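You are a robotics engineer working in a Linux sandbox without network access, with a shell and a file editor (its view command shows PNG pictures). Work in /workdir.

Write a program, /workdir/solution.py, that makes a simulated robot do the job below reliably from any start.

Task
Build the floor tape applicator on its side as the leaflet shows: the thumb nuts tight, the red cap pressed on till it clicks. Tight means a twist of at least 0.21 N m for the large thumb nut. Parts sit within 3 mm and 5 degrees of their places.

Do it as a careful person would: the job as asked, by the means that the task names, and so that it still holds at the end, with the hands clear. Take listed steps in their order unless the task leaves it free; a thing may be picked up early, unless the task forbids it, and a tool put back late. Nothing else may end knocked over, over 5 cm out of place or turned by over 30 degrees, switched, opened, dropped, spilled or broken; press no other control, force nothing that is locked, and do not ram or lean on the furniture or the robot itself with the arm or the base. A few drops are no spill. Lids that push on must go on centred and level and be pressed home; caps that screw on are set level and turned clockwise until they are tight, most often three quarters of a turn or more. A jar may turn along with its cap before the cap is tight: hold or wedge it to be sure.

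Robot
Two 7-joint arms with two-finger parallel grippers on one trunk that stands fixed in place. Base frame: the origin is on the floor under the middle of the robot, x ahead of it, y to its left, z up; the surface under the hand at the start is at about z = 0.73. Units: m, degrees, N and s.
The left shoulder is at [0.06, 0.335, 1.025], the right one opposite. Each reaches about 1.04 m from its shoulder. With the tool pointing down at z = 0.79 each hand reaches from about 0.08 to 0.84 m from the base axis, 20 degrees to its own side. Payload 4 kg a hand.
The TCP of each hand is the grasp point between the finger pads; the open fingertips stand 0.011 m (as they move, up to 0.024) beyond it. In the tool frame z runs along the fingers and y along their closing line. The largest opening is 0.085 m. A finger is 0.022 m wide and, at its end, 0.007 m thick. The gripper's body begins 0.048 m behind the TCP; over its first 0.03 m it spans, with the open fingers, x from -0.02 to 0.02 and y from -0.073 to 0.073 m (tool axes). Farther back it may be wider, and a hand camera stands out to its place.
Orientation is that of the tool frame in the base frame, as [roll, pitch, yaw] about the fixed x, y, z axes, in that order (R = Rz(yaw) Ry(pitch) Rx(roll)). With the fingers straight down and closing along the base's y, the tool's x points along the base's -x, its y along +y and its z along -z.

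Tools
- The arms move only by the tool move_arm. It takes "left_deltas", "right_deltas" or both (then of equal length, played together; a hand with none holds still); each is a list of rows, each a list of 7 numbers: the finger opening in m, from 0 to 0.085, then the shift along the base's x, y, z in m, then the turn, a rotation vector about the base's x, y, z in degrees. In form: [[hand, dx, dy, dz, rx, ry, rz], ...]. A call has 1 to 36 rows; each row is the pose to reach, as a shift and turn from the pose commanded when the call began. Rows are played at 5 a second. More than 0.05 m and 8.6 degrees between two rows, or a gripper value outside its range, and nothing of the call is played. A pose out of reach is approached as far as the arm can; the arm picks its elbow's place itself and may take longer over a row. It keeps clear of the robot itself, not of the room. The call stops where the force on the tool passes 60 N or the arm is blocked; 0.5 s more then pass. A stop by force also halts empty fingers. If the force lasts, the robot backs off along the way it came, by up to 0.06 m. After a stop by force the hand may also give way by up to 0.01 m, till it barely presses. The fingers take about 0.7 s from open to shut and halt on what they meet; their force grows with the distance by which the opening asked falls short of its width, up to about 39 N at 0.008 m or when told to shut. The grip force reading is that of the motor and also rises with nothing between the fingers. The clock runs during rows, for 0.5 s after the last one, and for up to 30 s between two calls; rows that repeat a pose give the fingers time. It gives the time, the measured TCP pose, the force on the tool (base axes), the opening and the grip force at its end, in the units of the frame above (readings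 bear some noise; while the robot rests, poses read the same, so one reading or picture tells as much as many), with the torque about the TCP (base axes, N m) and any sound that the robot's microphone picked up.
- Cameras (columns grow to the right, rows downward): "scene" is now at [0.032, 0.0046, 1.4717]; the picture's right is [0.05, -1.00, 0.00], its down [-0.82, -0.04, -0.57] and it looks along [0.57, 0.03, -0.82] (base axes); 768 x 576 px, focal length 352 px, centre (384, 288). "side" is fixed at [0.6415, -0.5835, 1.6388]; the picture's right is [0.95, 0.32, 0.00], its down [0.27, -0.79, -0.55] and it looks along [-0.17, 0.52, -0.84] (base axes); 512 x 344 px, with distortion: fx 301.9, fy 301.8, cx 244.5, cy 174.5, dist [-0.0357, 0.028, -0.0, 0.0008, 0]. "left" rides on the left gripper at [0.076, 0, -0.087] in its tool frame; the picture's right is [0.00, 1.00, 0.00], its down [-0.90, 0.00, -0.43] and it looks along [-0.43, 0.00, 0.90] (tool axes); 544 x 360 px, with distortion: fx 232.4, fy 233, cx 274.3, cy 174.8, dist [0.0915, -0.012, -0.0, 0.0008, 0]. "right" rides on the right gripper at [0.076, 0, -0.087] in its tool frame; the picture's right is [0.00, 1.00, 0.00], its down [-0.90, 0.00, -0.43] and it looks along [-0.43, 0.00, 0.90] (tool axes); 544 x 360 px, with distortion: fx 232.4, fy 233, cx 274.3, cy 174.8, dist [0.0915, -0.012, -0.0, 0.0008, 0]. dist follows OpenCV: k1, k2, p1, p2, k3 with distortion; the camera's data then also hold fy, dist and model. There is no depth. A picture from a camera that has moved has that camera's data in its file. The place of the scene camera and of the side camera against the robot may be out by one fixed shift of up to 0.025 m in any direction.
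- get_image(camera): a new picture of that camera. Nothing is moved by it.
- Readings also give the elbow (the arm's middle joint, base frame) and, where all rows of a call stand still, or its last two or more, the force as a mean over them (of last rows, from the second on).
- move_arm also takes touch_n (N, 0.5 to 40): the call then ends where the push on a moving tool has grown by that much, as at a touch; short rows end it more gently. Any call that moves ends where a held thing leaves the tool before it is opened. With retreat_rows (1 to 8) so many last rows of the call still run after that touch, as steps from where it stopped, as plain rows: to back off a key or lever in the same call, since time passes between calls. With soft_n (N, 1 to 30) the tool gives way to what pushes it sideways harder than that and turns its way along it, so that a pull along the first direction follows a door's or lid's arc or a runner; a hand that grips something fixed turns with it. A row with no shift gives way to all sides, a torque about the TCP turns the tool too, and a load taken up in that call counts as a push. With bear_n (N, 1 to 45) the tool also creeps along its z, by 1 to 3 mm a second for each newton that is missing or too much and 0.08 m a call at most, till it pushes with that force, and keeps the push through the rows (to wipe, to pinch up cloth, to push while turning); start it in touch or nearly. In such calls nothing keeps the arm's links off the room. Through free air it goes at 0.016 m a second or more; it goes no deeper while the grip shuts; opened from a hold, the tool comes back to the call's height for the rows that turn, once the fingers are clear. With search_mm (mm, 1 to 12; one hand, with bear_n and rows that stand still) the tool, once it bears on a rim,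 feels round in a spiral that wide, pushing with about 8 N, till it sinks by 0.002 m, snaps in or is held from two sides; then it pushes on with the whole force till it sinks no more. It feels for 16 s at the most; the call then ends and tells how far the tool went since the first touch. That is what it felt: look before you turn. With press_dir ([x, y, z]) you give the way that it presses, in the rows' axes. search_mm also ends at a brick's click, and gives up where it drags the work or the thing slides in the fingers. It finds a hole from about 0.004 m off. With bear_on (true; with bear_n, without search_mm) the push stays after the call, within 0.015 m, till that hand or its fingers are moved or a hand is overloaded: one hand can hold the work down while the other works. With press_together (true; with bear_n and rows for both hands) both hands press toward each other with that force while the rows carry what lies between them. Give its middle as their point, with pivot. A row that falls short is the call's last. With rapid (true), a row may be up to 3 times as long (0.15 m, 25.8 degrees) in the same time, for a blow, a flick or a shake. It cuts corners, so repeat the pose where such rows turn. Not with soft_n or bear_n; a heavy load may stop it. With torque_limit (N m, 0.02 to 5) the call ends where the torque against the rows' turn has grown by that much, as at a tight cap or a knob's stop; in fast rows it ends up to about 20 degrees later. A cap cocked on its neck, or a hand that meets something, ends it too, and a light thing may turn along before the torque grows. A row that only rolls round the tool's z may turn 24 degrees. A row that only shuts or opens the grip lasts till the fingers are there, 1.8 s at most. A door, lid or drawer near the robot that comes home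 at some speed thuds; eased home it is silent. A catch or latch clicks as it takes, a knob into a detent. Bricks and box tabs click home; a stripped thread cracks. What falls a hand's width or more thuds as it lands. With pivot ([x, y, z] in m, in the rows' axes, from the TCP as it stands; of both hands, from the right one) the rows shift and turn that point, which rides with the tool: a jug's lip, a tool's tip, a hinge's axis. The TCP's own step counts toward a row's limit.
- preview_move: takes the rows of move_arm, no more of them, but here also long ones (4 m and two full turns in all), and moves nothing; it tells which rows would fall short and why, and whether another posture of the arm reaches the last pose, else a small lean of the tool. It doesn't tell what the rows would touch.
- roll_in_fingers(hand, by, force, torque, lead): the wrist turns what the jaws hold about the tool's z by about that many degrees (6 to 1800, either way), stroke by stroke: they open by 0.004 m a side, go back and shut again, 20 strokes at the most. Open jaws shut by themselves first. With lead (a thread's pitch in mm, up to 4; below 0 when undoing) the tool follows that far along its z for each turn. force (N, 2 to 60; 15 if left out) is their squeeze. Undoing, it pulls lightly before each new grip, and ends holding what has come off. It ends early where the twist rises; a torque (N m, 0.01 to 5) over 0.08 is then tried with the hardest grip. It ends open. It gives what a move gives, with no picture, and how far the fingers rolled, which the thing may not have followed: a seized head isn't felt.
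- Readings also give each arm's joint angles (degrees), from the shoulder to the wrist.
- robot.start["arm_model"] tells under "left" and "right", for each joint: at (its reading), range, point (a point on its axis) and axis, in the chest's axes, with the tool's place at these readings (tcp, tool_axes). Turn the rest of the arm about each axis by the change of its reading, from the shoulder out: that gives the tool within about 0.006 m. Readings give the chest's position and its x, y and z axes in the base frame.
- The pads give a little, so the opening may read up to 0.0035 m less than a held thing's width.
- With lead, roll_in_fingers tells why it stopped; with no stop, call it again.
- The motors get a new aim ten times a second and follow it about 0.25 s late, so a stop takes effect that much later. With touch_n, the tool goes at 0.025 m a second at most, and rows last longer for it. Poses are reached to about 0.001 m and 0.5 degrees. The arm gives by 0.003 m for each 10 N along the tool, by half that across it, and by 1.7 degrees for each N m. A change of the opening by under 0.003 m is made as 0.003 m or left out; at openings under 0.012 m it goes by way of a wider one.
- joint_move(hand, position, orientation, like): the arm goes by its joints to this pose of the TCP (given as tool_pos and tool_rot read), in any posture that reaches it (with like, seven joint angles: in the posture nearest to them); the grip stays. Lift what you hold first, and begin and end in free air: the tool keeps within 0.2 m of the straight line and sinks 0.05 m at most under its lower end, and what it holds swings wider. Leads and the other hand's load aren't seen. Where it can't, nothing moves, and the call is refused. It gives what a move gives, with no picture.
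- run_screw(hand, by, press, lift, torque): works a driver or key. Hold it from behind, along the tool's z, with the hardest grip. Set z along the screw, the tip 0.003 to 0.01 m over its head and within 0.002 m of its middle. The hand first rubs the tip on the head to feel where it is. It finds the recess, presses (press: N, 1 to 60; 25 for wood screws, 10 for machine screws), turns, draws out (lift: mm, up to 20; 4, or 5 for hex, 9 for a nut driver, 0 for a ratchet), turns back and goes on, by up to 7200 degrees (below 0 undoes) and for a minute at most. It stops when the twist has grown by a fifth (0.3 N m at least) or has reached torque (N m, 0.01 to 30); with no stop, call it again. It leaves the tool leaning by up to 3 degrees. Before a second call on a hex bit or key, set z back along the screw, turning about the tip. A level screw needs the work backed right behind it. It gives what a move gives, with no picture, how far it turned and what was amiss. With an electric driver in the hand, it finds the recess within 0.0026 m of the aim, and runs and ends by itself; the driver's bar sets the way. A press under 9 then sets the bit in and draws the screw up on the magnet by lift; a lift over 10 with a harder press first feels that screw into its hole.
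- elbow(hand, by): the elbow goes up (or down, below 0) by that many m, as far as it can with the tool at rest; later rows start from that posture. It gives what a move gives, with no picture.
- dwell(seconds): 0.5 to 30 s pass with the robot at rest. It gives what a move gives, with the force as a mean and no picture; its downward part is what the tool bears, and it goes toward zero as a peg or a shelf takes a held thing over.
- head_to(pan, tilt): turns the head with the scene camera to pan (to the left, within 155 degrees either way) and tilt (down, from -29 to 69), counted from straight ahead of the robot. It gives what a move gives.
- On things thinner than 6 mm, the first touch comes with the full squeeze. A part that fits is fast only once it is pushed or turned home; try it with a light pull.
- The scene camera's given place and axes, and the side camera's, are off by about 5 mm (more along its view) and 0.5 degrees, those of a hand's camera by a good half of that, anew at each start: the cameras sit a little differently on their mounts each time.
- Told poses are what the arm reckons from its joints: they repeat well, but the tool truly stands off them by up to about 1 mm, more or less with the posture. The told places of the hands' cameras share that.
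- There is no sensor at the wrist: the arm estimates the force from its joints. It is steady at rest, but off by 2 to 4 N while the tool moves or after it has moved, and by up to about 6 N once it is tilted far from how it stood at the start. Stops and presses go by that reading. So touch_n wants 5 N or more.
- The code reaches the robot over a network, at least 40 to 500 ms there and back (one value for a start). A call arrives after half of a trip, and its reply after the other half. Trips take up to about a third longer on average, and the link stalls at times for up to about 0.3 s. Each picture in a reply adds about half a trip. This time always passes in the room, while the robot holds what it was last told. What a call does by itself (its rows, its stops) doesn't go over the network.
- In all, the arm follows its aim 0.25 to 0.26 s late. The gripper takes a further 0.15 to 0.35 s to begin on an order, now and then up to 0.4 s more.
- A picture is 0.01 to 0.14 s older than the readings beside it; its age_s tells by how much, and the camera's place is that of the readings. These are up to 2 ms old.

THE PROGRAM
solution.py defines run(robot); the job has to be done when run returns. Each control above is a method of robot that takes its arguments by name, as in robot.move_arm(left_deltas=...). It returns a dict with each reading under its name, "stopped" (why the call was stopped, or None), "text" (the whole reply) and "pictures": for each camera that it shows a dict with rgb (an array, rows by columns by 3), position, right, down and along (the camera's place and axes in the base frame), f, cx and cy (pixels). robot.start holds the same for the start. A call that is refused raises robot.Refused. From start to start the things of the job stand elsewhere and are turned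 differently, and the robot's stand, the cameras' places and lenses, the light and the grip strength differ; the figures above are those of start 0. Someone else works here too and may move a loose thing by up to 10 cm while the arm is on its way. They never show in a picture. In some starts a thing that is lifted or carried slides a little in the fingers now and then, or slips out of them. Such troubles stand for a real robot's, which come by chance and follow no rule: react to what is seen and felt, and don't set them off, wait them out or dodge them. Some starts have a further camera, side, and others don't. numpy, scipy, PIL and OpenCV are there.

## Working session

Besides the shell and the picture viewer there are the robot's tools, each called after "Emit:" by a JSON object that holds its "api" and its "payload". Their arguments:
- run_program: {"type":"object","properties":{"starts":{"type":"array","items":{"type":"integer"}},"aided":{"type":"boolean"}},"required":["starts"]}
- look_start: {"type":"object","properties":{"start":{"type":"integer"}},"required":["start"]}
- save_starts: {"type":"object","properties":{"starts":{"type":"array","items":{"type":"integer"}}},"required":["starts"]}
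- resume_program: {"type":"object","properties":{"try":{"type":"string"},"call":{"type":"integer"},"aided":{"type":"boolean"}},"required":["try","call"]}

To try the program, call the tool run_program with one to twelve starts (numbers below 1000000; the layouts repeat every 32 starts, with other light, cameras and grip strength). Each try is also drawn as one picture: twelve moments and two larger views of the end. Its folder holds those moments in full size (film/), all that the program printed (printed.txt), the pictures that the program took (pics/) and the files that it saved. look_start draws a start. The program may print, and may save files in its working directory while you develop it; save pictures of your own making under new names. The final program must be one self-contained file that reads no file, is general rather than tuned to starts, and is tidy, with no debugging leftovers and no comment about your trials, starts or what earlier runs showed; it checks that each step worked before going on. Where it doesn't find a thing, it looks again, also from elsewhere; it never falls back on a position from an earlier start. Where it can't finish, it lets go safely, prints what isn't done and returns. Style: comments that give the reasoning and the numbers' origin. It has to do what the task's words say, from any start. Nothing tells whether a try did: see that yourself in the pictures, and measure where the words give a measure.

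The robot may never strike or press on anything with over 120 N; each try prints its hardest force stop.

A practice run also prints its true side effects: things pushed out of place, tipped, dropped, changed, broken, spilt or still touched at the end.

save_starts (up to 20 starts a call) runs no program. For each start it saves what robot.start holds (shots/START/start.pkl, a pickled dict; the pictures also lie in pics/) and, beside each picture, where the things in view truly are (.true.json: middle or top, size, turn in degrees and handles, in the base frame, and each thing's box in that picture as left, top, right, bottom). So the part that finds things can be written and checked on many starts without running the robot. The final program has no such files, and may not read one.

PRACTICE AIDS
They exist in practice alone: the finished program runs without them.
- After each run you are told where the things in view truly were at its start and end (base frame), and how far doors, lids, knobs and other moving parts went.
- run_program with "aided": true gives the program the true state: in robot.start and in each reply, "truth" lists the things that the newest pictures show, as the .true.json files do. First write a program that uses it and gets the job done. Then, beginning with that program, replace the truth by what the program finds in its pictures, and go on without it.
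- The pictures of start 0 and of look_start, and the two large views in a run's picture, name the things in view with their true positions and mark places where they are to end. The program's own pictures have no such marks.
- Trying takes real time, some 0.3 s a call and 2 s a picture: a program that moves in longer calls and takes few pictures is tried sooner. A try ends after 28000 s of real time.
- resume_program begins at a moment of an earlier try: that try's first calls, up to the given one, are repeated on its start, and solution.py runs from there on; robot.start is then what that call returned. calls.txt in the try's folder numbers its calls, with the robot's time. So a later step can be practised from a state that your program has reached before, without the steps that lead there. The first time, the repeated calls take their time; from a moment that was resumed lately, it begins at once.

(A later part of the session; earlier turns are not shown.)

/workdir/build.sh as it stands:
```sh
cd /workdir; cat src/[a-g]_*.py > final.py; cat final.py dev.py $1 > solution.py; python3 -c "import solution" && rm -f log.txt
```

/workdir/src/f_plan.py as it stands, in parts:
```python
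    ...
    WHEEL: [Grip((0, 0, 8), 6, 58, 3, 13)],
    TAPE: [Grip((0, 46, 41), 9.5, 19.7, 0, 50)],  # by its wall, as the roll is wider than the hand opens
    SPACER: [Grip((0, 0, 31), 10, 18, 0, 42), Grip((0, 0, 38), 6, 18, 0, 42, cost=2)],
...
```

```bash
cd /workdir && cat dev.py drop.py mkres.py t44.py; cat ll.sh lc.sh
```

```text
# ---- dev hooks ----
import pickle, time as _t
np.set_printoptions(precision=1, suppress=True, linewidth=200)
_LOG = open('log.txt', 'w'); _SHOTS = []; _N = [0]
def dlog(*a): print(*a, file=_LOG, flush=True)
class _Robot:
    def __init__(s, r): s.r = r; s.start = r.start; s.Refused = r.Refused
    def __getattr__(s, name):
        def f(**k):
            r = getattr(s.r, name)(**k); _N[0] += 1
            if name == 'get_image':
                s.pic = r
                if k['camera'] == 'scene': _SHOTS.append(dict(n=_N[0], cam='scene', pic=r['pictures']['scene'], truth=r.get('truth')))
                return r
            h = k.get('hand') or ('left' if 'left_deltas' in k else 'right')
            g = {a: b for a, b in k.items() if not a.endswith('deltas') and a not in ('hand', 'like', 'orientation', 'position')}
            extra = [l for l in r['text'].split('\n') if not l.startswith(('left', 'right', 'time', 'chest', 'head', 'stopped', 'hardest', 'stops so'))]
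            dlog(f"[{_N[0]}] t{r['time']} {h[0]} {name[:4]}", np.array(r[h + '_tool_pos']) * 1e3, np.round(r[h + '_tool_rot']).astype(int), 'F', np.array(r[h + '_wrist_force']), 'Tz', r[h + '_wrist_torque'][2], 'g', round(r[h + '_finger_gap'] * 1e3, 1), r[h + '_grip_force'], 'J', np.round(r[h + '_joint angles']).astype(int)[[2, 6]], 'Ey', round(r[h + '_elbow'][1], 2), g or '', (r['stopped'] or '')[:70], extra or '')
            return r
        return f
_look = Arm.look
def _dlook(self):
    v = _look(self); r = self.robot.pic
    _SHOTS.append(dict(n=_N[0], cam=self.name, pic=r['pictures'][self.name], truth=r.get('truth'), hand=(self.p, self.R, float(self.read('finger_gap'))), mount=self.camera.mount.copy()))
    v.n = _N[0]; dlog(f'[{_N[0]}] look {self.name}')
    return v
Arm.look = _dlook
def _desc(b): return 'None' if b is None else f"{b.shape.name} {np.round(b.middle*1e3,1)} ax{np.round(b.axis,2).tolist()}"
def _truth(name, p):
    T=[t for t in (_SHOTS and _SHOTS[-1]['truth'] or []) if name.split()[-1] in t['name']]
    if not T: return ''
    t=min(T,key=lambda t:length(np.array(t['centre'])-p)); return f"err {np.round((p-t['centre'])*1e3,1)} T{t['tilt']} y{t['yaw']}"
def _wrap(cls, name, after):
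    f=getattr(cls,name)
    def g(self,*a,**k):
        t0=_t.process_time(); r=f(self,*a,**k); dlog('   #',name,after(self,a,r),f'({_t.process_time()-t0:.1f}s)'); return r
    setattr(cls,name,g)
def _note(**k): _SHOTS[-1].setdefault('notes',[]).append(k)
def _pack(b): return (b.shape.name,b.p,b.R)
_wrap(Bench,'add_found',lambda s,a,r:(a[0].name,r and (_note(held=_pack(s.loose[-1])),_desc(s.loose[-1]),_truth(a[0].name,s.loose[-1].middle))[1:] or _truth(a[0].name,np.zeros(3))))
def _tr(s,a,r):
    _note(track=[_pack(b) for b in s.rig()],others=[_pack(b) for b in (a[1] if len(a)>1 else [])])
    return f"{np.round(s.base.p*1e3,1)} {heading(s.base.R[:,0]):.2f} q{r:.2f} "+_truth('chassis',s.base.point([0.0737,0.0593,0.056]))
_wrap(Bench,'track',_tr)
def _mh(s,a,r):
    b=s.part_in_hand(); _note(held=_pack(b))
    T=[t for t in (_SHOTS[-1]['truth'] or []) if b.shape.name.split()[-1] in t['name']]
    tv=T and np.round((min((np.array(t['centre']) for t in T),key=lambda c:length(c-b.middle))-s.arm.p)@s.arm.R*1e3-s._m0*1e3,0)
    return f"slid{tv} q{r:.2f} {np.round(s.held.p*1e3,1)} ax{np.round(s.held.axis,3).tolist()} "+_truth(b.shape.name,b.middle)
_wrap(Job,'measure_held',_mh)
_wrap(Job,'choose',lambda s,a,r:f"{_desc(r[0].part)} {r[0].arm.name} pitch {r[0].pitch} d{r[0].grip.depth} p{r[0].grip.play} cost {r[0].cost:.2f} direct {r[1]} "+_truth(r[0].part.shape.name,r[0].part.middle))
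_wrap(Job,'take',lambda s,a,r:setattr(s,'_m0',s.held.middle) or f"held {np.round(s.held.p*1e3,1)} ax{np.round(s.held.axis,3).tolist()}")
_wrap(Job,'look_at_seat',lambda s,a,r:r[0] and (_note(held=_pack(s.bench.base.carry(r[0]))),r[1],np.round((r[0].p-seat_of(a[0]).p)*1e3,1),_truth(r[0].shape.name,s.bench.base.carry(r[0]).middle))[1:])
_wrap(Job,'on_stud',lambda s,a,r:round(r[1],2))
_wrap(Job,'takes_twist',lambda s,a,r:(round(a[0],2),r))
_wrap(Job,'calibrate',lambda s,a,r:(np.round(s.bench.base.p*1e3,1),np.round(a[0].camera.mount*[1e3,1e3,1e3,57.3,57.3,57.3],1)))
_wrap(Planner,'pushing',lambda s,a,r:r and (round(r.cost,1),r.drags,np.round(r.start*1e3),np.round((r.end-r.start)*1e3),np.round(r.R[2],2)))
_do=Job.do
def _ddo(self,n,step):
    dlog(f'=== {n} {step.shape.name} {step.stud} call {_N[0]} t{self.arm.reply["time"]}')
    _STATE[_N[0]]=dict(n=n,base=_pack(self.bench.base),mounted=[_pack(b) for b in self.bench.mounted],loose=[_pack(b) for b in self.bench.loose],mat_z=self.bench.mat_z,arm=self.arm.name,
        cams=[(a.camera.mount,a.camera.mat,a.p,a.R,a.yaw,a.opening,a.parked) for a in self.arms],geo=(self.bench.mat,self.bench.table,self.bench.bare if not _STATE else None),leaf=[(b.shape.solids[0].b[1],b.p,b.R) for b in self.bench.leaflet])
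    _do(self,n,step)
    if n==globals().get('STOP_AFTER'): raise Lost('dev stop')
Job.do=_ddo; _STATE={}
_print=print
def print(*a,**k):
    _print(*a,**k)
    if 'file' not in k:
        dlog('!!!',*a)
        import sys, traceback
        e=sys.exc_info()[1]
        if e is not None and not isinstance(e,(Trouble,Lost)): dlog(traceback.format_exc())
_run = run
def run(robot):
    try: _run(_Robot(robot))
    finally:
        for i in range(0,len(_SHOTS),40): pickle.dump(_SHOTS[i:i+40], open(f'shots{i//40:02d}.pkl', 'wb'))
        pickle.dump(_STATE, open('state.pkl', 'wb'))

# ---- dev only: lets go of parts at random moments, to test the recovery ----
_D=dict(k=None,job=None,rng=None,seen=set()); _SALT=1; _PDROP=0.42
_take0=Job.take
def _take(self,plan,view,refused):
    _D['k']=None; _take0(self,plan,view,refused); _D['job']=self
    if _D['rng'] is None: _D['rng']=np.random.default_rng(int(abs(np.array(self.robot.start['left_tool_pos'])).sum()*1e5)+_SALT)
    n=len(self.bench.mounted); first=n not in _D['seen']; _D['seen'].add(n)
    if first and _D['rng'].random()<_PDROP*(0.6 if plan.part.shape in(WASHER,NUT) else 1.6 if plan.part.shape is HANDLE else 1): _D['k']=int(_D['rng'].integers(6,38))
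Job.take=_take
_send0=Arm.send
def _send(self,poses,pressing=False,**g):
    j=_D['job']
    if g or pressing or j is None or j.held is None: _D['k']=None
    if _D['k'] is not None:
        k=_D['k']; _D['k']-=len(poses)
        if _D['k']<0:
            _D['k']=None; poses=(list(poses)+[poses[-1]]*3)[:k+3][:36]
            rows=[[float(x) for x in (self.opening if i<k else min(j.width+0.012,FULL_OPEN),*(p-self.p),*turn_vector(R@self.R.T))] for i,(p,R) in enumerate(poses)]
            self.call('move_arm',**{self.name+'_deltas':rows}); self.assume(*self.measured()); self.yaw=self.unwound(self.p,self.R)
            dlog('!!! DROP',j.held.shape.name); self.grip(0.0); raise Trouble('dev drop')
    return _send0(self,poses,pressing,**g)
Arm.send=_send
# usage: mkres.py RUN STEP [STOP_AFTER]  -> res.py ; prints the call to resume from
import sys,pickle,base64,zlib
run,n=sys.argv[1],int(sys.argv[2])
S=pickle.load(open(f'runs/{run}/state.pkl','rb'))
call,st=[(c,s) for c,s in S.items() if s['n']==n][0]
bare=[s['geo'][2] for s in S.values() if s['geo'][2] is not None][0]
st['geo']=(*st['geo'][:2],bare); call-=1
import os
if os.environ.get('MID'):   # MID="call x,y of the picked part's old place  x,y where it was lost"
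    c,old,at=os.environ['MID'].split(); call=int(c); import numpy as np
    st['loose'].pop(int(np.argmin([np.linalg.norm(t[1][:2]*1e3-eval(old)) for t in st['loose']]))); st['lost']=np.array([*eval(at),800])/1e3
b=base64.b64encode(zlib.compress(pickle.dumps(st))).decode()
open('res.py','w').write(f'''
import base64,zlib
_ST=pickle.loads(zlib.decompress(base64.b64decode("{b}"))); _N[0]={call}
{"STOP_AFTER="+sys.argv[3] if len(sys.argv)>3 else ""}
_SH={{s.name:s for s in (BASE,*RESTS)}}
def _un(t): return Body(_SH[t[0]],t[1],t[2])
def _restore(self):
    st=_ST; b=self.bench=Bench(_un(st['base'])); self.planner=Planner(b); b.mat_z=st['mat_z']
    b.mounted=[_un(t) for t in st['mounted']]; b.loose=[_un(t) for t in st['loose']]; b.mat,b.table,b.bare=st['geo']
    b.leaflet=[Body(Shape("leaflet", solid('white', 1, 0, LEAFLET_HEIGHT, (0, -h*1e3), (0, h*1e3)), step=10),p,R) for h,p,R in st['leaf']]
    for a,c in zip(self.arms,st['cams']): a.camera.mount,a.camera.mat,a.p,a.R,a.yaw,a.opening,a.parked=c
    self.arm=self.arms[st['arm']!='left']
    if 'lost' in st:
        for a in self.arms:
            a.assume(*a.measured()); a.yaw=a.unwound(a.p,a.R); g=float(a.read('finger_gap')); a.opening=0.0 if g<0.003 else min(g,FULL_OPEN); a.parked=length(a.p-a.rest_pose()[0])<0.02
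        self.arm=min(self.arms,key=lambda a:a.parked); self.lost_at=st['lost']
Arm.unfold=lambda s:None; Job.find_rig=_restore; Job.survey=lambda s:None
_d2=Job.do
Job.do=lambda s,n,step:_d2(s,n,step) if n>=_ST['n'] else None
''')
print('resume from call',call)
from t37 import *
def trial(run,n,body,old,base=None):
    b,V,D=restore(run,n); b.loose.pop(int(np.argmin([length(x.p[:2]*1e3-old) for x in b.loose]))); b.loose.append(body); shape=body.shape
    P=Planner(b); A=mkarms(b,run); goal=b.base.carry(seat_of(STEPS[n])).moved(FREE_TRAVEL.get(shape,0)*UP); print(run,shape.name,b.sunk(body))
    for name,goals in (('direct',lambda:[(0,goal)]),('spare',lambda:P.spare_places(A,shape,body))):
        t0=time.time(); pl=P.plan(A,[body],goals(),[],more_grips=RIGHTING_GRIPS.get(shape,[])*(name=='spare')); print('  ',name,pl and (round(pl.cost,2),pl.arm.name,pl.pitch,pl.grip.point,pl.grip.roll,pl.grip.depth,pl.grip.play,pl.goal.axis),f'{time.time()-t0:.1f}s')
    t0=time.time(); r=P.pushing(A,body,[]); print('   push',r and (round(r.cost,1),r.drags,np.round(r.start*1e3),np.round((r.end-r.start)*1e3),np.round(r.R[2],2)),f'{time.time()-t0:.1f}s')
def at(shape,mid,R=EYE): return Body(shape,np.array(mid)*MM-R@shape.middle,R)
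if __name__=='__main__':
    trial('027_start7',7,at(HANDLE,(586.5,180,759),spin(30)@turn([80,0,0])),(623,435))
    trial('027_start12',12,at(WASHER,(656.5,38.1,741.8)),(573,-88))
    trial('027_start15',14,at(NUT,(458,69,754),turn([0,33,0])),(610,-51))
    trial('025_start6',4,at(SPACER,(557.8,27.1,756),spin(60)@turn([0,69,0])),(700,200))
    b,V,D=restore('027_start5',3); P=Planner(b); A=mkarms(b,''); pl=P.plan(A,[x for x in b.loose if x.shape is TAPE],[(0,b.base.carry(seat_of(STEPS[3])))],[]); print(pl.cost,pl.grip,P.release_height(pl.goal,pl.held,0.0197))
# ll.sh RUN [from-step to-step] : compact log
awk -v a=${2:-0} -v b=${3:-99} '/^===/{n=$2} n>=a&&n<=b' runs/$1/log.txt | grep -v "\] look" | sed -E 's/ J \[[^]]*\] Ey [-0-9.]+//; s/ \([0-9.]+s\)$//; s/ move / /; s/\[ +/[/g; s/  +/ /g; s/-?180 0 //; s/ax\[0.0, 0.0, 1.0\]//' | cut -c1-190
# only the notes, stops and troubles
./ll.sh $1 $2 $3 | grep -v "^\[.*Tz [-0-9.]* g [0-9.]* [0-9.]* \({[^}]*} \)\?$" | sed -E 's/stopped in row ([0-9]+) \((left|right) hand\): the /STOP\1 /' | cut -c1-${4:-150}
```

```bash
cd /workdir && export OMP_NUM_THREADS=1 && sed -i 's/TAPE: \[Grip((0, 46, 41), 9.5, 19.7, 0, 50)\]/TAPE: [Grip((0, 46, 42), 6, 19.7, 0, 50)]/' src/f_plan.py && ./build.sh && python3 t44.py && MID="687 573,-88 586,119" python3 mkres.py 027_start12 12 12 && ./build.sh res.py
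```

```text
027_start7 handle 0.0219526285384171
   direct None 0.0s
   spare (np.float64(6.81), 'left', 0, (95, 0, 37), -90, 10, 6, array([-0., -1., -0.])) 7.4s
   push (np.float64(4.5), True, array([586., 180., 800.]), array([45., 78.,  0.]), array([ 0.,  0., -1.])) 9.4s
027_start12 washer 0.0
   direct None 0.8s
   spare None 0.8s
   push (np.float64(2.6), True, array([656.,  38., 768.]), array([56., 21.,  0.]), array([ 0.,  0., -1.])) 1.9s
027_start15 thumb nut 0.0
   direct None 8.7s
   spare None 8.7s
   push None 20.6s
025_start6 spacer 0.0
   direct None 4.4s
   spare None 5.9s
   push (np.float64(12.7), True, array([558.,  27., 793.]), array([-20.,   0.,   0.]), array([ 0.,  0., -1.])) 8.3s
0.5925925998333839 Grip(point=(0, 46, 42), depth=6, width=19.7, low=0, high=50, ledge=-999, yaw=0, play=6, cost=0, roll=0) 0.01005250539661059
resume from call 687
```

Emit:
{"api": "resume_program", "payload": {"try": "027_start12", "call": 687, "aided": true}}

```text
start 12: the program ran to its end; ended at 2144 s after 478 calls; force stops 0; side effects: none; picture: runs/028_start12/film.png
truly, at the start (base frame, m): applicator wheel middle [0.703, 0.42, 0.748], turned -90.0 degrees; applicator wheel middle [0.725, 0.325, 0.748], turned 153.0 degrees; axle spacer middle [0.725, 0.177, 0.761], turned -31.0 degrees; pressure roller middle [0.455, -0.224, 0.777], turned -49.0 degrees; guide roller middle [0.475, -0.291, 0.777], turned -144.0 degrees; spool disc middle [0.628, -0.23, 0.75], turned -90.0 degrees; blue court tape roll middle [0.486, -0.412, 0.765], turned -147.0 degrees; spool hub middle [0.628, -0.355, 0.765], turned -90.0 degrees; applicator handle middle [0.623, 0.364, 0.777], turned -90.0 degrees; side frame middle [0.496, 0.345,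 0.752], turned -90.0 degrees; steel washer middle [0.718, 0.005, 0.749], turned -90.0 degrees; steel washer middle [0.718, -0.05, 0.749], turned -90.0 degrees; steel washer middle [0.718, -0.105, 0.749], turned -90.0 degrees; large thumb nut middle [0.78, -0.362, 0.737], turned -139.0 degrees; large thumb nut middle [0.724, -0.214, 0.747], turned 119.0 degrees; large thumb nut middle [0.718, -0.301, 0.747], turned -90.0 degrees
truly, at the end (base frame, m): applicator wheel middle [0.484, 0.098, 0.818], turned -89.0 degrees; applicator wheel middle [0.484, 0.098, 0.76], turned 170.0 degrees; axle spacer middle [0.484, 0.098, 0.789], turned 39.0 degrees; pressure roller middle [0.48, -0.082, 0.789], turned -52.0 degrees; guide roller middle [0.482, -0.007, 0.789], turned 142.0 degrees; spool disc middle [0.579, 0.005, 0.762], turned -55.0 degrees; blue court tape roll middle [0.58, 0.004, 0.781], turned 161.0 degrees; spool hub middle [0.579, 0.005, 0.801], turned 133.0 degrees; applicator handle middle [0.634, 0.159, 0.789], turned 44.0 degrees; side frame middle [0.533, 0.014, 0.83], turned -89.0 degrees; steel washer middle [0.483, 0.098, 0.835], turned -89.0 degrees; steel washer middle [0.481, -0.082, 0.835], turned -22.0 degrees; steel washer middle [0.675, 0.049, 0.751], turned -88.0 degrees; large thumb nut middle [0.78, -0.362, 0.737], turned -139.0 degrees; large thumb nut middle [0.724, -0.214, 0.747], turned 119.0 degrees; large thumb nut middle [0.718, -0.301, 0.747], turned -90.0 degrees
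washer on H: the washer isn't on its stud
washer on H: there was no room to grip the washer
washer on H: there was no room to grip the washer
washer on H: there was no room to grip the washer
washer on H: there was no room to grip the washer
washer on H: there was no room to grip the washer
washer on H: there was no room to grip the washer
washer on H: the washer isn't where it was
washer on H: there was no room to grip the washer
Stopped: no washer is to be found. Not done: washer on H, red cap on S, thumb nut on A, thumb nut on P, thumb nut on H
```

```bash
cd /workdir && ./lc.sh 028_start12 12 12 170 | head -120
```

```text
=== 12 washer H call 687 t1138.0
 # track [484. 98.5 740.6] -89.55 q0.75 
 # on_stud 0.05
 # track [483.9 98. 740.3] -89.56 q0.72 
 # on_stud 0.22
 # track [483.8 98. 740.1] -89.52 q0.74 
 # on_stud 0.25
 # look_at_seat None
!!! washer on H: the washer isn't on its stud
 # track [483.9 97.8 740.3] -89.45 q0.77 
 # add_found ('washer', ('washer [656.8 38.2 741.8] ax[0.0, -0.0, 1.0]', 'err [0.8 0.2 0.8] T0 y-38.0'))
 # track [483.5 97.7 740. ] -89.44 q0.70 
 # pushing (np.float64(2.7), True, array([656., 38., 768.]), array([56., 21., 0.]), array([0., 0., -1.]))
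!!! washer on H: there was no room to grip the washer
 # track [483.8 97.7 740.1] -89.54 q0.70 
 # add_found ('washer', ('washer [657.2 38.5 741.8] ', 'err [0.2 -0.5 0.8] T0 y-38.0'))
 # track [483.9 98. 740. ] -89.45 q0.70 
 # pushing (np.float64(4.1), True, array([657., 39., 768.]), array([56., 21., 0.]), array([0., 0., -1.]))
!!! washer on H: there was no room to grip the washer
 # track [483.8 97.8 740. ] -89.46 q0.70 
 # add_found ('washer', ('washer [658.2 38.8 741.8] ax[-0.0, 0.0, 1.0]', 'err [0.2 -0.2 0.8] T0 y-38.0'))
 # track [483.8 97.8 740.2] -89.48 q0.69 
 # pushing (np.float64(5.4), True, array([658., 39., 768.]), array([47., 17., 0.]), array([0., 0., -1.]))
!!! washer on H: there was no room to grip the washer
 # track [483.7 98. 740.1] -89.47 q0.72 
 # add_found ('washer', ('washer [658.2 38.9 741.8] ', 'err [0.2 -0.1 0.8] T0 y-38.0'))
 # track [483.8 98. 740. ] -89.44 q0.71 
 # pushing (np.float64(7.0), True, array([658., 39., 768.]), array([47., 17., 0.]), array([0., 0., -1.]))
!!! washer on H: there was no room to grip the washer
 # track [483.9 97.9 739.9] -89.49 q0.72 
 # add_found ('washer', ('washer [659.5 39.1 741.8] ax[-0.0, 0.0, 1.0]', 'err [0.5 0.1 0.8] T0 y-39.0'))
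 # track [483.8 97.9 740.1] -89.51 q0.69 
 # pushing (np.float64(7.4), True, array([660., 39., 769.]), array([25., 43., 0.]), array([0.4, 0. , -0.9]))
!!! washer on H: there was no room to grip the washer
 # track [483.8 97.8 740.1] -89.44 q0.68 
 # add_found ('washer', ('washer [663.7 44.7 741.8] ', 'err [-0.3 -0.3 0.8] T0 y-44.0'))
 # track [483.7 97.8 740.1] -89.49 q0.68 
 # pushing (np.float64(8.3), True, array([664., 45., 768.]), array([50., 0., 0.]), array([0., 0., -1.]))
!!! washer on H: there was no room to grip the washer
 # track [483.9 98. 740.1] -89.49 q0.69 
 # add_found ('washer', ('washer [450.2 192.5 818.6] ax[0.25, -0.45, 0.86]', 'err [-32.8 94.5 -16.4] T0 y-89.0'))
 # choose washer [450.2 192.5 818.6] ax[0.25, -0.45, 0.86] left pitch 0 d4 p6 cost 0.73 direct True err [-32.8 94.5 -16.4] T0 y-89.0
 # add_found ('washer', 'err [-481. 82. -835.] T0 y-22.0')
 # add_found ('washer', ('washer [377.3 -95.9 769.4] ax[-0.44, 0.55, 0.71]', 'err [-103.7 -13.9 -65.6] T0 y-22.0'))
 # choose washer [377.3 -95.9 769.4] ax[-0.44, 0.55, 0.71] right pitch -12 d4 p6 cost 1.21 direct True err [-103.7 -13.9 -65.6] T0 y-22.0
 # add_found ('washer', 'err [-481. 82. -835.] T0 y-22.0')
 # add_found ('washer', 'err [-481. 82. -835.] T0 y-22.0')
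 # track [483.5 97.7 740.8] -89.61 q0.67 
 # add_found ('washer', 'err [-481. 82. -835.] T0 y-22.0')
 # track [483.5 97.5 740.4] -89.50 q0.71 
 # add_found ('washer', ('washer [754.1 -502.8 739.8] ', 'err [273.1 -420.8 -95.2] T0 y-22.0'))
 # choose washer [754.1 -502.8 739.8]  right pitch -12 d4 p6 cost 1.12 direct True err [273.1 -420.8 -95.2] T0 y-22.0
 # add_found ('washer', 'err [-481. 82. -835.] T0 y-22.0')
 # add_found ('washer', 'err [-481. 82. -835.] T0 y-22.0')
 # add_found ('washer', 'err [-481. 82. -835.] T0 y-22.0')
 # track [483.9 98. 739.9] -89.45 q0.79 
 # add_found ('washer', 'err [-481. 82. -835.] T0 y-22.0')
 # track [484. 98. 740.] -89.47 q0.78 
 # add_found ('washer', ('washer [443.7 155.9 813.3] ax[-0.71, 0.0, 0.71]', 'err [-37.3 237.9 -21.7] T0 y-22.0'))
 # choose washer [443.7 155.9 813.3] ax[-0.71, 0.0, 0.71] left pitch 36 d4 p6 cost 1.54 direct True err [-37.3 237.9 -21.7] T0 y-22.0
 # add_found ('washer', ('washer [353.6 289.4 739.8] ', 'err [-129.4 191.4 -95.2] T0 y-89.0'))
 # choose washer [353.6 289.4 739.8]  left pitch 12 d4 p6 cost 0.78 direct True err [-129.4 191.4 -95.2] T0 y-89.0
 # choose washer [351.3 287.6 739.8]  left pitch 12 d4 p6 cost 0.78 direct True err [-323.7 238.6 -11.2] T90 y-88.0
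!!! washer on H: the washer isn't where it was
 # add_found ('washer', 'err [-481. 82. -835.] T0 y-22.0')
 # add_found ('washer', ('washer [470.3 16.2 763.4] ax[0.39, -0.4, 0.83]', 'err [-12.7 -81.8 -71.6] T0 y-89.0'))
 # track [484. 98.2 740.3] -89.47 q0.77 
 # add_found ('washer', 'err [-481. 82. -835.] T0 y-22.0')
 # add_found ('washer', ('washer [378.7 -93.7 776.8] ax[0.32, -0.14, 0.94]', 'err [-102.3 -11.7 -58.2] T0 y-22.0'))
!!! washer on H: there was no room to grip the washer
 # choose washer [378.7 -93.7 776.8] ax[0.32, -0.14, 0.94] left pitch 0 d4 p6 cost 0.71 direct True err [-102.3 -11.7 -58.2] T0 y-22.0
 # add_found ('washer', 'err [-481. 82. -835.] T0 y-22.0')
 # add_found ('washer', 'err [-481. 82. -835.] T0 y-22.0')
 # track [483.9 98.3 740.5] -89.58 q0.68 
 # add_found ('washer', ('washer [670.1 51.7 769.4] ax[0.81, 0.04, 0.58]', 'err [-4.9 2.7 18.4] T90 y-88.0'))
 # choose washer [670.1 51.7 769.4] ax[0.81, 0.04, 0.58] left pitch -48 d4 p6 cost 4.94 direct True err [-4.9 2.7 18.4] T90 y-88.0
 # add_found ('washer', 'err [-481. 82. -835.] T0 y-22.0')
 # track [484. 97.8 740.2] -89.50 q0.70 
 # add_found ('washer', ('washer [395.3 187.5 771.9] ax[-0.0, -0.57, 0.82]', 'err [-87.7 89.5 -63.1] T0 y-89.0'))
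 # choose washer [395.3 187.5 771.9] ax[-0.0, -0.57, 0.82] left pitch -12 d4 p6 cost 1.11 direct True err [-87.7 89.5 -63.1] T0 y-89.0
 # add_found ('washer', 'err [-481. 82. -835.] T0 y-22.0')
 # add_found ('washer', 'err [-481. 82. -835.] T0 y-22.0')
 # track [484. 98.3 740.2] -89.43 q0.81 
 # add_found ('washer', 'err [-481. 82. -835.] T0 y-22.0')
 # track [483.6 97.5 740.5] -89.50 q0.69 
 # add_found ('washer', ('washer [896.8 -508.4 739.8] ', 'err [221.8 -557.4 -11.2] T90 y-88.0'))
 # choose washer [896.8 -508.4 739.8]  right pitch -36 d4 p6 cost 1.82 direct True err [221.8 -557.4 -11.2] T90 y-88.0
 # add_found ('washer', 'err [-481. 82. -835.] T0 y-22.0')
 # add_found ('washer', 'err [-481. 82. -835.] T0 y-22.0')
 # add_found ('washer', ('washer [397.4 -119.8 771.3] ax[0.11, -0.49, 0.87]', 'err [-83.6 -37.8 -63.7] T0 y-22.0'))
 # choose washer [397.4 -119.8 771.3] ax[0.11, -0.49, 0.87] right pitch -12 d4 p6 cost 1.10 direct True err [-83.6 -37.8 -63.7] T0 y-22.0
 # add_found ('washer', 'err [-481. 82. -835.] T0 y-22.0')
 # add_found ('washer', 'err [-481. 82. -835.] T0 y-22.0')
 # track [483.6 97.6 740.8] -89.62 q0.67 
 # add_found ('washer', 'err [-481. 82. -835.] T0 y-22.0')
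 # track [483.7 97.6 740.4] -89.49 q0.68 
 # add_found ('washer', 'err [-481. 82. -835.] T0 y-22.0')
 # track [484.1 98. 739.9] -89.43 q0.79 
 # add_found ('washer', ('washer [380.7 167.8 786.4] ax[-0.46, -0.05, 0.89]', 'err [-102.3 69.8 -48.6] T0 y-89.0'))
 # choose washer [380.7 167.8 786.4] ax[-0.46, -0.05, 0.89] left pitch 24 d4 p6 cost 1.14 direct True err [-102.3 69.8 -48.6] T0 y-89.0
 # add_found ('washer', 'err [-481. 82. -835.] T0 y-22.0')
 # add_found ('washer', 'err [-481. 82. -835.] T0 y-22.0')
 # track [484.1 98.2 740.3] -89.42 q0.79 
 # add_found ('washer', 'err [-481. 82. -835.] T0 y-22.0')
!!! Stopped: no washer is to be found. Not done: washer on H, red cap on S, thumb nut on A, thumb nut on P, thumb nut on H
```

```bash
cd /workdir && ./ll.sh 028_start12 12 12 | grep -A9 "# pushing" | grep -v "track\|add_found" | cut -c1-175 | head -70; sed -n 1,208p src/c_arm.py
```

```text
 # pushing (np.float64(2.7), True, array([656., 38., 768.]), array([56., 21., 0.]), array([0., 0., -1.]))
[715] t1195.3 l [656.1 38.2 899.6] [20] F [-2.6 0.6 0.1] Tz -0.02 g 0.0 20.5 
[716] t1197.4 l [656.5 37.9 798. ] [20] F [-2.3 0.9 0.8] Tz 0.07 g 0.0 20.9 
[717] t1199.6 l [656.6 38.1 767.9] [20] F [-0.9 0.9 0.2] Tz 0.2 g 0.0 21.2 {'touch_n': 8} 
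[718] t1204.8 l [709.7 54.3 763.5] [20] F [-8.8 -1.7 8.8] Tz 0.02 g 0.0 17.0 {'bear_n': 8, 'press_dir': [0, 0, -1]} 
[719] t1205.8 l [712.5 58.7 763.5] [20] F [-2.8 0.2 1.4] Tz -0.04 g 0.0 21.1 
[720] t1206.8 l [712.9 58.4 765.7] [20] F [-2.6 1.2 0.6] Tz -0.06 g 0.0 20.9 
!!! washer on H: there was no room to grip the washer
[721] t1208.1 l [712.9 58.4 765.8] [20] F [-2.7 1.2 0.6] Tz -0.06 g 9.9 0.1 
[722] t1208.9 l [711.8 58.5 805. ] [20] F [-0.6 0.6 -3.8] Tz 0.05 g 9.9 0.1 
--
 # pushing (np.float64(4.1), True, array([657., 39., 768.]), array([56., 21., 0.]), array([0., 0., -1.]))
[743] t1258.2 l [657.4 38.3 899.2] [20] F [-1.8 1.5 0. ] Tz -0.12 g 0.0 21.8 
[744] t1260.4 l [657.8 38.3 797.1] [20] F [-0.9 0.5 0.6] Tz 0.07 g 0.0 21.6 
[745] t1262.5 l [657.4 38.3 767.6] [20] F [0. 0.9 0.6] Tz 0.13 g 0.0 22.4 {'touch_n': 8} 
[746] t1267.9 l [710.7 54.4 763.5] [20] F [-8.9 -0.7 8.5] Tz 0.04 g 0.0 21.7 {'bear_n': 8, 'press_dir': [0, 0, -1]} 
[747] t1268.9 l [713.9 59.2 763.6] [20] F [-2.3 0.5 0.1] Tz -0.05 g 0.0 22.0 
[748] t1269.9 l [713.7 58.3 766.2] [20] F [-2.4 2.2 -1.1] Tz -0.09 g 0.0 21.4 
!!! washer on H: there was no room to grip the washer
[749] t1271.3 l [713.8 58.3 766.3] [20] F [-2.3 2.2 -1.2] Tz -0.09 g 9.9 0.0 
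[750] t1272.0 l [713.7 58.9 804.3] [20] F [-1.1 1.5 -2.9] Tz -0.01 g 9.9 0.0 
--
 # pushing (np.float64(5.4), True, array([658., 39., 768.]), array([47., 17., 0.]), array([0., 0., -1.]))
[771] t1328.8 l [656.9 39.3 900.1] [20] F [-0.4 2. 0.3] Tz 0.03 g 0.0 22.4 
[772] t1331.0 l [658.2 38.1 797.5] [20] F [-1.7 0.9 -0.2] Tz -0.03 g 0.0 22.1 
[773] t1333.2 l [658.3 38. 767.8] [20] F [-2.4 1.7 2. ] Tz -0.01 g 0.0 21.6 {'touch_n': 8} 
[774] t1338.0 l [703.1 51.4 763.6] [20] F [-10. -2.4 6.2] Tz -0.09 g 0.0 16.3 {'bear_n': 8, 'press_dir': [0, 0, -1]} 
[775] t1338.9 l [705.1 53.4 763.4] [20] F [-4.2 -1.3 2.5] Tz -0.01 g 0.0 17.5 
[776] t1340.1 l [705.7 55.9 764.2] [20] F [-1. 2.5 0. ] Tz -0.15 g 0.0 21.8 
[777] t1341.0 l [705.4 55.8 767.1] [20] F [-1.5 1.4 -1.8] Tz -0.07 g 0.0 22.8 
!!! washer on H: there was no room to grip the washer
[778] t1342.4 l [705.5 55.8 767. ] [20] F [-1.5 1.3 -1.7] Tz -0.07 g 9.9 0.0 
--
 # pushing (np.float64(7.0), True, array([658., 39., 768.]), array([47., 17., 0.]), array([0., 0., -1.]))
[800] t1406.7 l [658.7 39.4 899.8] [20] F [-1.1 2.1 0.1] Tz 0.0 g 0.0 21.8 
[801] t1408.9 l [658.1 39.4 797.2] [20] F [-0.9 0.7 -0.8] Tz 0.07 g 0.0 21.5 
[802] t1411.0 l [658.6 39.3 767.7] [20] F [-0.9 0.5 -0.6] Tz 0.23 g 0.0 22.1 {'touch_n': 8} 
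[803] t1415.8 l [702.1 51.9 763.4] [20] F [-9.2 -2. 8.4] Tz -0.06 g 0.0 16.6 {'bear_n': 8, 'press_dir': [0, 0, -1]} 
[804] t1416.8 l [705.3 55.7 763.5] [20] F [-3.2 -0.4 2.6] Tz -0.03 g 0.0 21.5 
[805] t1417.8 l [705.2 56.3 765.7] [20] F [-0.9 0.9 -0.4] Tz -0.02 g 0.0 21.8 
!!! washer on H: there was no room to grip the washer
[806] t1419.2 l [705.1 56.2 765.8] [20] F [-0.9 0.8 -0.4] Tz -0.03 g 9.9 0.0 
[807] t1420.0 l [705.2 56.7 804.1] [20] F [-0.6 1.8 -1.3] Tz 0.06 g 9.9 0.1 
--
 # pushing (np.float64(7.4), True, array([660., 39., 769.]), array([25., 43., 0.]), array([0.4, 0. , -0.9]))
[828] t1483.4 l [663.7 73. 935.6] [174 6 18] F [-0.3 2.2 -0.6] Tz 0.05 g 0.0 21.0 
[829] t1486.2 l [661. 55.4 918.7] [164 -7 -53] F [-2.1 -1. 0.8] Tz -0.02 g 0.0 21.2 
[830] t1489.0 l [659.5 38.9 903.4] [179 -25 -120] F [-1.3 0.2 0.6] Tz -0.03 g 0.0 21.6 
[831] t1491.2 l [660. 39.5 799.5] [179 -25 -120] F [-1.3 -0.5 0. ] Tz 0.1 g 0.0 21.6 
[832] t1493.4 l [659.6 39.2 769.6] [179 -25 -120] F [-1.5 2. -0.6] Tz 0.17 g 0.0 21.4 {'touch_n': 8} 
[833] t1498.1 l [682.2 74.4 766. ] [180 -26 -120] F [-5.6 -6.5 8.5] Tz -0.06 g 0.0 16.5 {'bear_n': 8, 'press_dir': [0, 0, -1]} 
[834] t1499.1 l [684.4 80.3 766. ] [180 -25 -120] F [-0.9 -1.4 3. ] Tz -0.08 g 0.0 21.8 
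[835] t1500.2 l [684.3 83.2 766.5] [179 -25 -120] F [-0.9 0.5 0.8] Tz 0.01 g 0.0 21.1 
[836] t1501.2 l [684.5 82.8 769.4] [179 -25 -120] F [-2.6 0.5 0.7] Tz 0.03 g 0.0 20.9 
--
 # pushing (np.float64(8.3), True, array([664., 45., 768.]), array([50., 0., 0.]), array([0., 0., -1.]))
[858] t1564.9 l [664.1 44.2 900.3] [0] F [-0.9 1.5 0.4] Tz -0.1 g 0.0 22.4 
[859] t1567.0 l [663.8 44.4 797.5] [0] F [-1.2 0.8 -0.3] Tz 0.01 g 0.0 22.3 
[860] t1569.2 l [664.1 44.4 767.9] [0] F [-0.7 -0.5 0.1] Tz 0.08 g 0.0 21.8 {'touch_n': 8} 
[861] t1574.0 l [711.3 41.9 763.5] [0] F [-8.1 0.3 9.1] Tz 0.02 g 0.0 16.8 {'bear_n': 8, 'press_dir': [0, 0, -1]} 
[862] t1575.0 l [713.7 44.7 764.3] [0] F [-2.1 0.5 0.8] Tz -0.03 g 0.0 21.9 
[863] t1575.9 l [713.8 44.3 767. ] [0] F [-0.6 0.8 -1.1] Tz -0.05 g 0.0 21.7 
!!! washer on H: there was no room to grip the washer
[864] t1577.3 l [713.9 44.3 767.2] [0] F [-0.5 0.9 -1.3] Tz -0.05 g 9.9 0.0 
[865] t1578.1 l [713.2 44.6 805.3] [0] F [-1.1 0.9 -3.2] Tz 0.11 g 9.9 0.1 

# ----------------------------------------------------------------------------------------------------------------------
# The arms
# ----------------------------------------------------------------------------------------------------------------------

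FULL_OPEN = 0.085
UPPER_ARM, FOREARM, HAND = 0.4208, 0.3143, 0.3095  # shoulder to elbow to wrist to TCP, from the robot's arm model


def fingertip(opening):
    """How far the fingertips stand beyond the TCP: the fingers swing on 57 mm links, from 11 mm open to 24 mm shut."""
    return np.sqrt(0.05715 ** 2 - (opening / 2 - 0.0055) ** 2) - 0.0326


def gripper_boxes(opening):
    """The hand as boxes (lowest and highest corner) in tool axes, with y mirrored onto its positive side."""
    g, t = opening / 2 / MM, fingertip(opening) / MM
    return MM * np.array([
        [[-11, g, t - 37], [11, g + 7, t]],                    # pad
        [[-11, g, t - 42], [11, g + 13, t - 6]],               # finger
        [[-19.5, g, t - 45], [19.5, g + 23, t - 40]],          # knuckle
        [[-19.5, g, t - 56], [19.5, g + 31, t - 45]],
        [[-19.5, g * 0.6, t - 66], [19.5, min(g + 40, 73), t - 56]],
        [[-20, 0, -100], [20, 73, -48]],                       # palm and links
        [[-40, 0, -350], [40, 42, -95]],                       # body and wrist
        [[40, 0, -118], [100, 20, -82]],                       # camera
        [[38, 0, -175], [78, 46, -118]]])                      # its housing


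def clearance(points, p, R, opening):
    """The least distance between the hand and the points; below zero where one lies inside it."""
    q = (points - p) @ R
    q[:, 1] = abs(q[:, 1])
    boxes = gripper_boxes(opening)
    out = np.maximum(boxes[:, :1] - q, q - boxes[:, 1:])
    return (length(np.maximum(out, 0)) + np.minimum(out.max(-1), 0)).min(initial=1.0)


def yaw_and_lean(R):
    lean = swing(UP, -R[:, 2])
    return heading((turn(-lean) @ R @ DOWN)[:, 0]), lean


def tool_axes(yaw, pitch=0.0):
    """Fingers down at this yaw, then pitched about their closing line; a positive pitch lowers the camera."""
    return spin(yaw) @ DOWN @ turn([0, -pitch, 0])


class Arm:
    """One arm. p, R and opening are what it was last told; yaw counts on through whole turns like the last joint."""

    def __init__(self, robot, name):
        self.robot, self.name, self.side = robot, name, 1 if name == "left" else -1
        self.shoulder = np.array([0.06, 0.33 * self.side, 1.025])
        self.camera = Camera()
        self.reply, self.opening, self.yaw = robot.start, FULL_OPEN, 0.0
        self.assume(*self.measured())
        self.parked = False
        self.missed = []  # poses that it fell short of
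        self.clicks = 0  # how many of its calls a click was heard in

    def read(self, key):
        return np.array(self.reply[f"{self.name}_{key}"])

    def measured(self):
        return self.read("tool_pos"), Rotation.from_euler("xyz", self.read("tool_rot"), degrees=True).as_matrix()

    def assume(self, p, R):
        self.p, self.R = p, R
        self.yaw += (yaw_and_lean(R)[0] - self.yaw + 180) % 360 - 180

    def joints(self, p, R):
        """The joint angles for a pose with the elbow on top, and the distance from shoulder to wrist."""
        wrist = p - HAND * R[:, 2] - self.shoulder
        d = length(wrist)
        elbow = np.arccos(np.clip((d * d - UPPER_ARM ** 2 - FOREARM ** 2) / (2 * UPPER_ARM * FOREARM), -1, 1))
        lift = np.arccos(wrist[2] / d) - np.arctan2(FOREARM * np.sin(elbow), UPPER_ARM + FOREARM * np.cos(elbow))
        lift, elbow = np.degrees([lift, elbow])
        rest = (spin(heading(wrist)) @ turn([0, lift + elbow, 0])).T @ R @ np.diag([-1.0, -1.0, 1.0])
        q5, q6, q7 = heading(rest[:, 2]), angle_between(rest[:, 2], UP), heading(rest[2] * [-1, 1, 1])
        return np.array([-self.side * heading(wrist), lift, 0, elbow, self.side * q5, q6, self.side * q7]), d

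    def strain(self, p, R):
        """0 for an easy pose, 1 at the edge of what the arm does well: the stretched arm spans 0.735 m, the elbow
        stops at 145 degrees, the wrist at 117 and the last joint at 175."""
        q, d = self.joints(p, R)
        return max(0.0, (d - 0.67) / 0.05, (q[3] - 125) / 12, (q[5] - 95) / 15, (25 - q[5]) / 15,
                   (abs(q[4]) - 80) / 30, (abs(q[6]) - 115) / 35)

    def within_reach(self, p, R):
        """The pose, drawn toward the shoulder as far as the arm's length asks."""
        while self.joints(p, R)[1] > 0.70:
            p = p + 0.005 * unit(at_height(self.shoulder - p, 0))
        return p, R

    def middle_yaw(self, p):
        """The yaw at which the last joint is in the middle of its range: the camera faces away from the shoulder."""
        return heading(p - self.shoulder) + 180

    def call(self, tool, **arguments):
        try:
            self.reply = getattr(self.robot, tool)(**arguments)
        except self.robot.Refused as refusal:
            raise Trouble(f"{tool} was refused: {refusal}") from None
        self.clicks += any(word in line for line in self.reply["text"].splitlines() if line.startswith("heard")
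                           for word in ("click", "snap"))
        return self.reply["stopped"]

    def send(self, poses, pressing=False, **guards):
        """Plays (p, R) rows. Returns whether a touch or twist that the guards ask for ended them."""
        rows = [[float(x) for x in (self.opening, *(p - self.p), *turn_vector(R @ self.R.T))] for p, R in poses]
        stopped = self.call("move_arm", **{self.name + "_deltas": rows}, **guards)
        self.parked = False
        p, R = self.measured()
        # Readings scatter by 0.3 mm and 0.15 degrees, so the told pose is kept as long as they agree with it.
        off, askew = length(p - poses[-1][0]), length(turn_vector(R @ poses[-1][1].T))
        for pose in poses if not stopped else ():
            self.assume(*pose)
        if stopped or off > 0.0013 or askew > 0.9 or pressing or "bear_n" in guards:
            self.assume(p, R)
        if stopped:
            self.yaw = self.unwound(p, R)
        if stopped and (not guards or "left the tool" in stopped):
            raise Trouble(f"the {self.name} arm was stopped: {stopped}")
        if not stopped and not guards and not pressing and (off > 0.006 or askew > 3):
            self.missed.append(poses[-1])
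            raise Trouble(f"the {self.name} arm fell short by {off / MM:.0f} mm and {askew:.0f} degrees")
        return bool(stopped)

    def bear(self, poses, force, **more):
        """Plays rows while pushing straight down with this force. Returns the lowest place of the TCP.

        The arm yields by 0.75 mm for each newton, so its told pose ends far under the true one. It is drawn up till
        the hand follows, and the two agree again.
        """
        self.send(poses, bear_n=force, press_dir=[0, 0, -1], **more)
        low, rise = self.p, 0.0006 * max(self.read("wrist_force")[2], 4)
        for _ in range(8):
            self.send([(self.p + share * rise * UP, self.R) for share in (0.5, 1)], pressing=True)
            if self.p[2] > low[2] + 0.0012:
                break
            rise = 0.0025
        return low

    def unwound(self, p, R):
        """The yaw of a pose, counted within the last joint's range."""
        middle = self.middle_yaw(p)
        return middle + (yaw_and_lean(R)[0] - middle + 180) % 360 - 180

    def way(self, p, R, step=0.045):
        """Rows along the straight way to a pose, with a gentle start and end."""
        yaw, lean, lean0 = self.unwound(p, R), yaw_and_lean(R)[1], yaw_and_lean(self.R)[1]
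        rows = max(length(p - self.p) / step, (abs(yaw - self.yaw) + length(lean - lean0)) / 7.6)
        count = int(np.ceil(rows)) + (2 if rows > 1 and step > 0.005 else 0)
        k = np.arange(max(count, 1))
        share = np.cumsum(np.minimum(np.minimum(k + 1, len(k) - k) / 3, 1) if step > 0.005 else np.ones(len(k)))
        return [(self.p + s * (p - self.p), turn(lean0 + s * (lean - lean0)) @ tool_axes(self.yaw + s * (yaw - self.yaw)))
                for s in share / share[-1]]

    def go(self, p, R=None, opening=None, step=0.045, **guards):
        """Goes straight to a pose. Returns whether a guard ended the move."""
        self.opening = self.opening if opening is None else opening
        turning = R is not None and length(turn_vector(R @ self.R.T)) > 20
        rows = self.way(np.array(p, float), self.R if R is None else R, step)
        # The elbow sinks sideways as the hand turns, and a wall may stand beside it: long turns go in pieces.
        for piece in np.array_split(np.arange(len(rows)), -(-len(rows) // (15 if turning else 36))):
            if self.send([rows[i] for i in piece], **guards):
                return True
            if turning:
                self.raise_elbow()
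        return False

    def raise_elbow(self):
        swivel = self.read("joint angles")[2]
        if abs(swivel) > 45 or (swivel < -28 and self.side * self.read("elbow")[1] > 0.40):
            self.call("elbow", hand=self.name, by=0.3)
            self.assume(*self.measured())

    def grip(self, opening):
        """Opens or shuts the fingers and returns their gap."""
        self.opening = opening
        self.send([(self.p, self.R)] * 2)
        return float(self.read("finger_gap"))

    def look(self):
        picture = self.robot.get_image(camera=self.name)["pictures"][self.name]
        return View(picture, self.camera, (self.p, self.R, float(self.read("finger_gap"))))

    def rest_pose(self):
        """Drawn back in front of its own shoulder, clear of the other arm's work and of the head camera's view."""
        return np.array([0.30, 0.38 * self.side, 1.0]), tool_axes(90 * self.side)

    def unfold(self):
        """Goes to rest by the joints, into the posture with the elbow on top, whichever posture the arm is in."""
        p, R = self.rest_pose()
        for goal in (p, p + [0.1, -0.08 * self.side, 0.05], at_height(self.p, 1.05)):
            try:
                self.call("joint_move", hand=self.name, position=goal.tolist(), like=self.joints(goal, R)[0].tolist(),
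                          orientation=Rotation.from_matrix(R).as_euler("xyz", degrees=True).tolist())
            except Trouble:
                continue
            self.assume(*self.measured())
            self.yaw = self.unwound(self.p, self.R)
            if abs(self.read("joint angles") - self.joints(self.p, self.R)[0]).max() < 30:
                break
        self.go(p, R)
        self.parked = True
```

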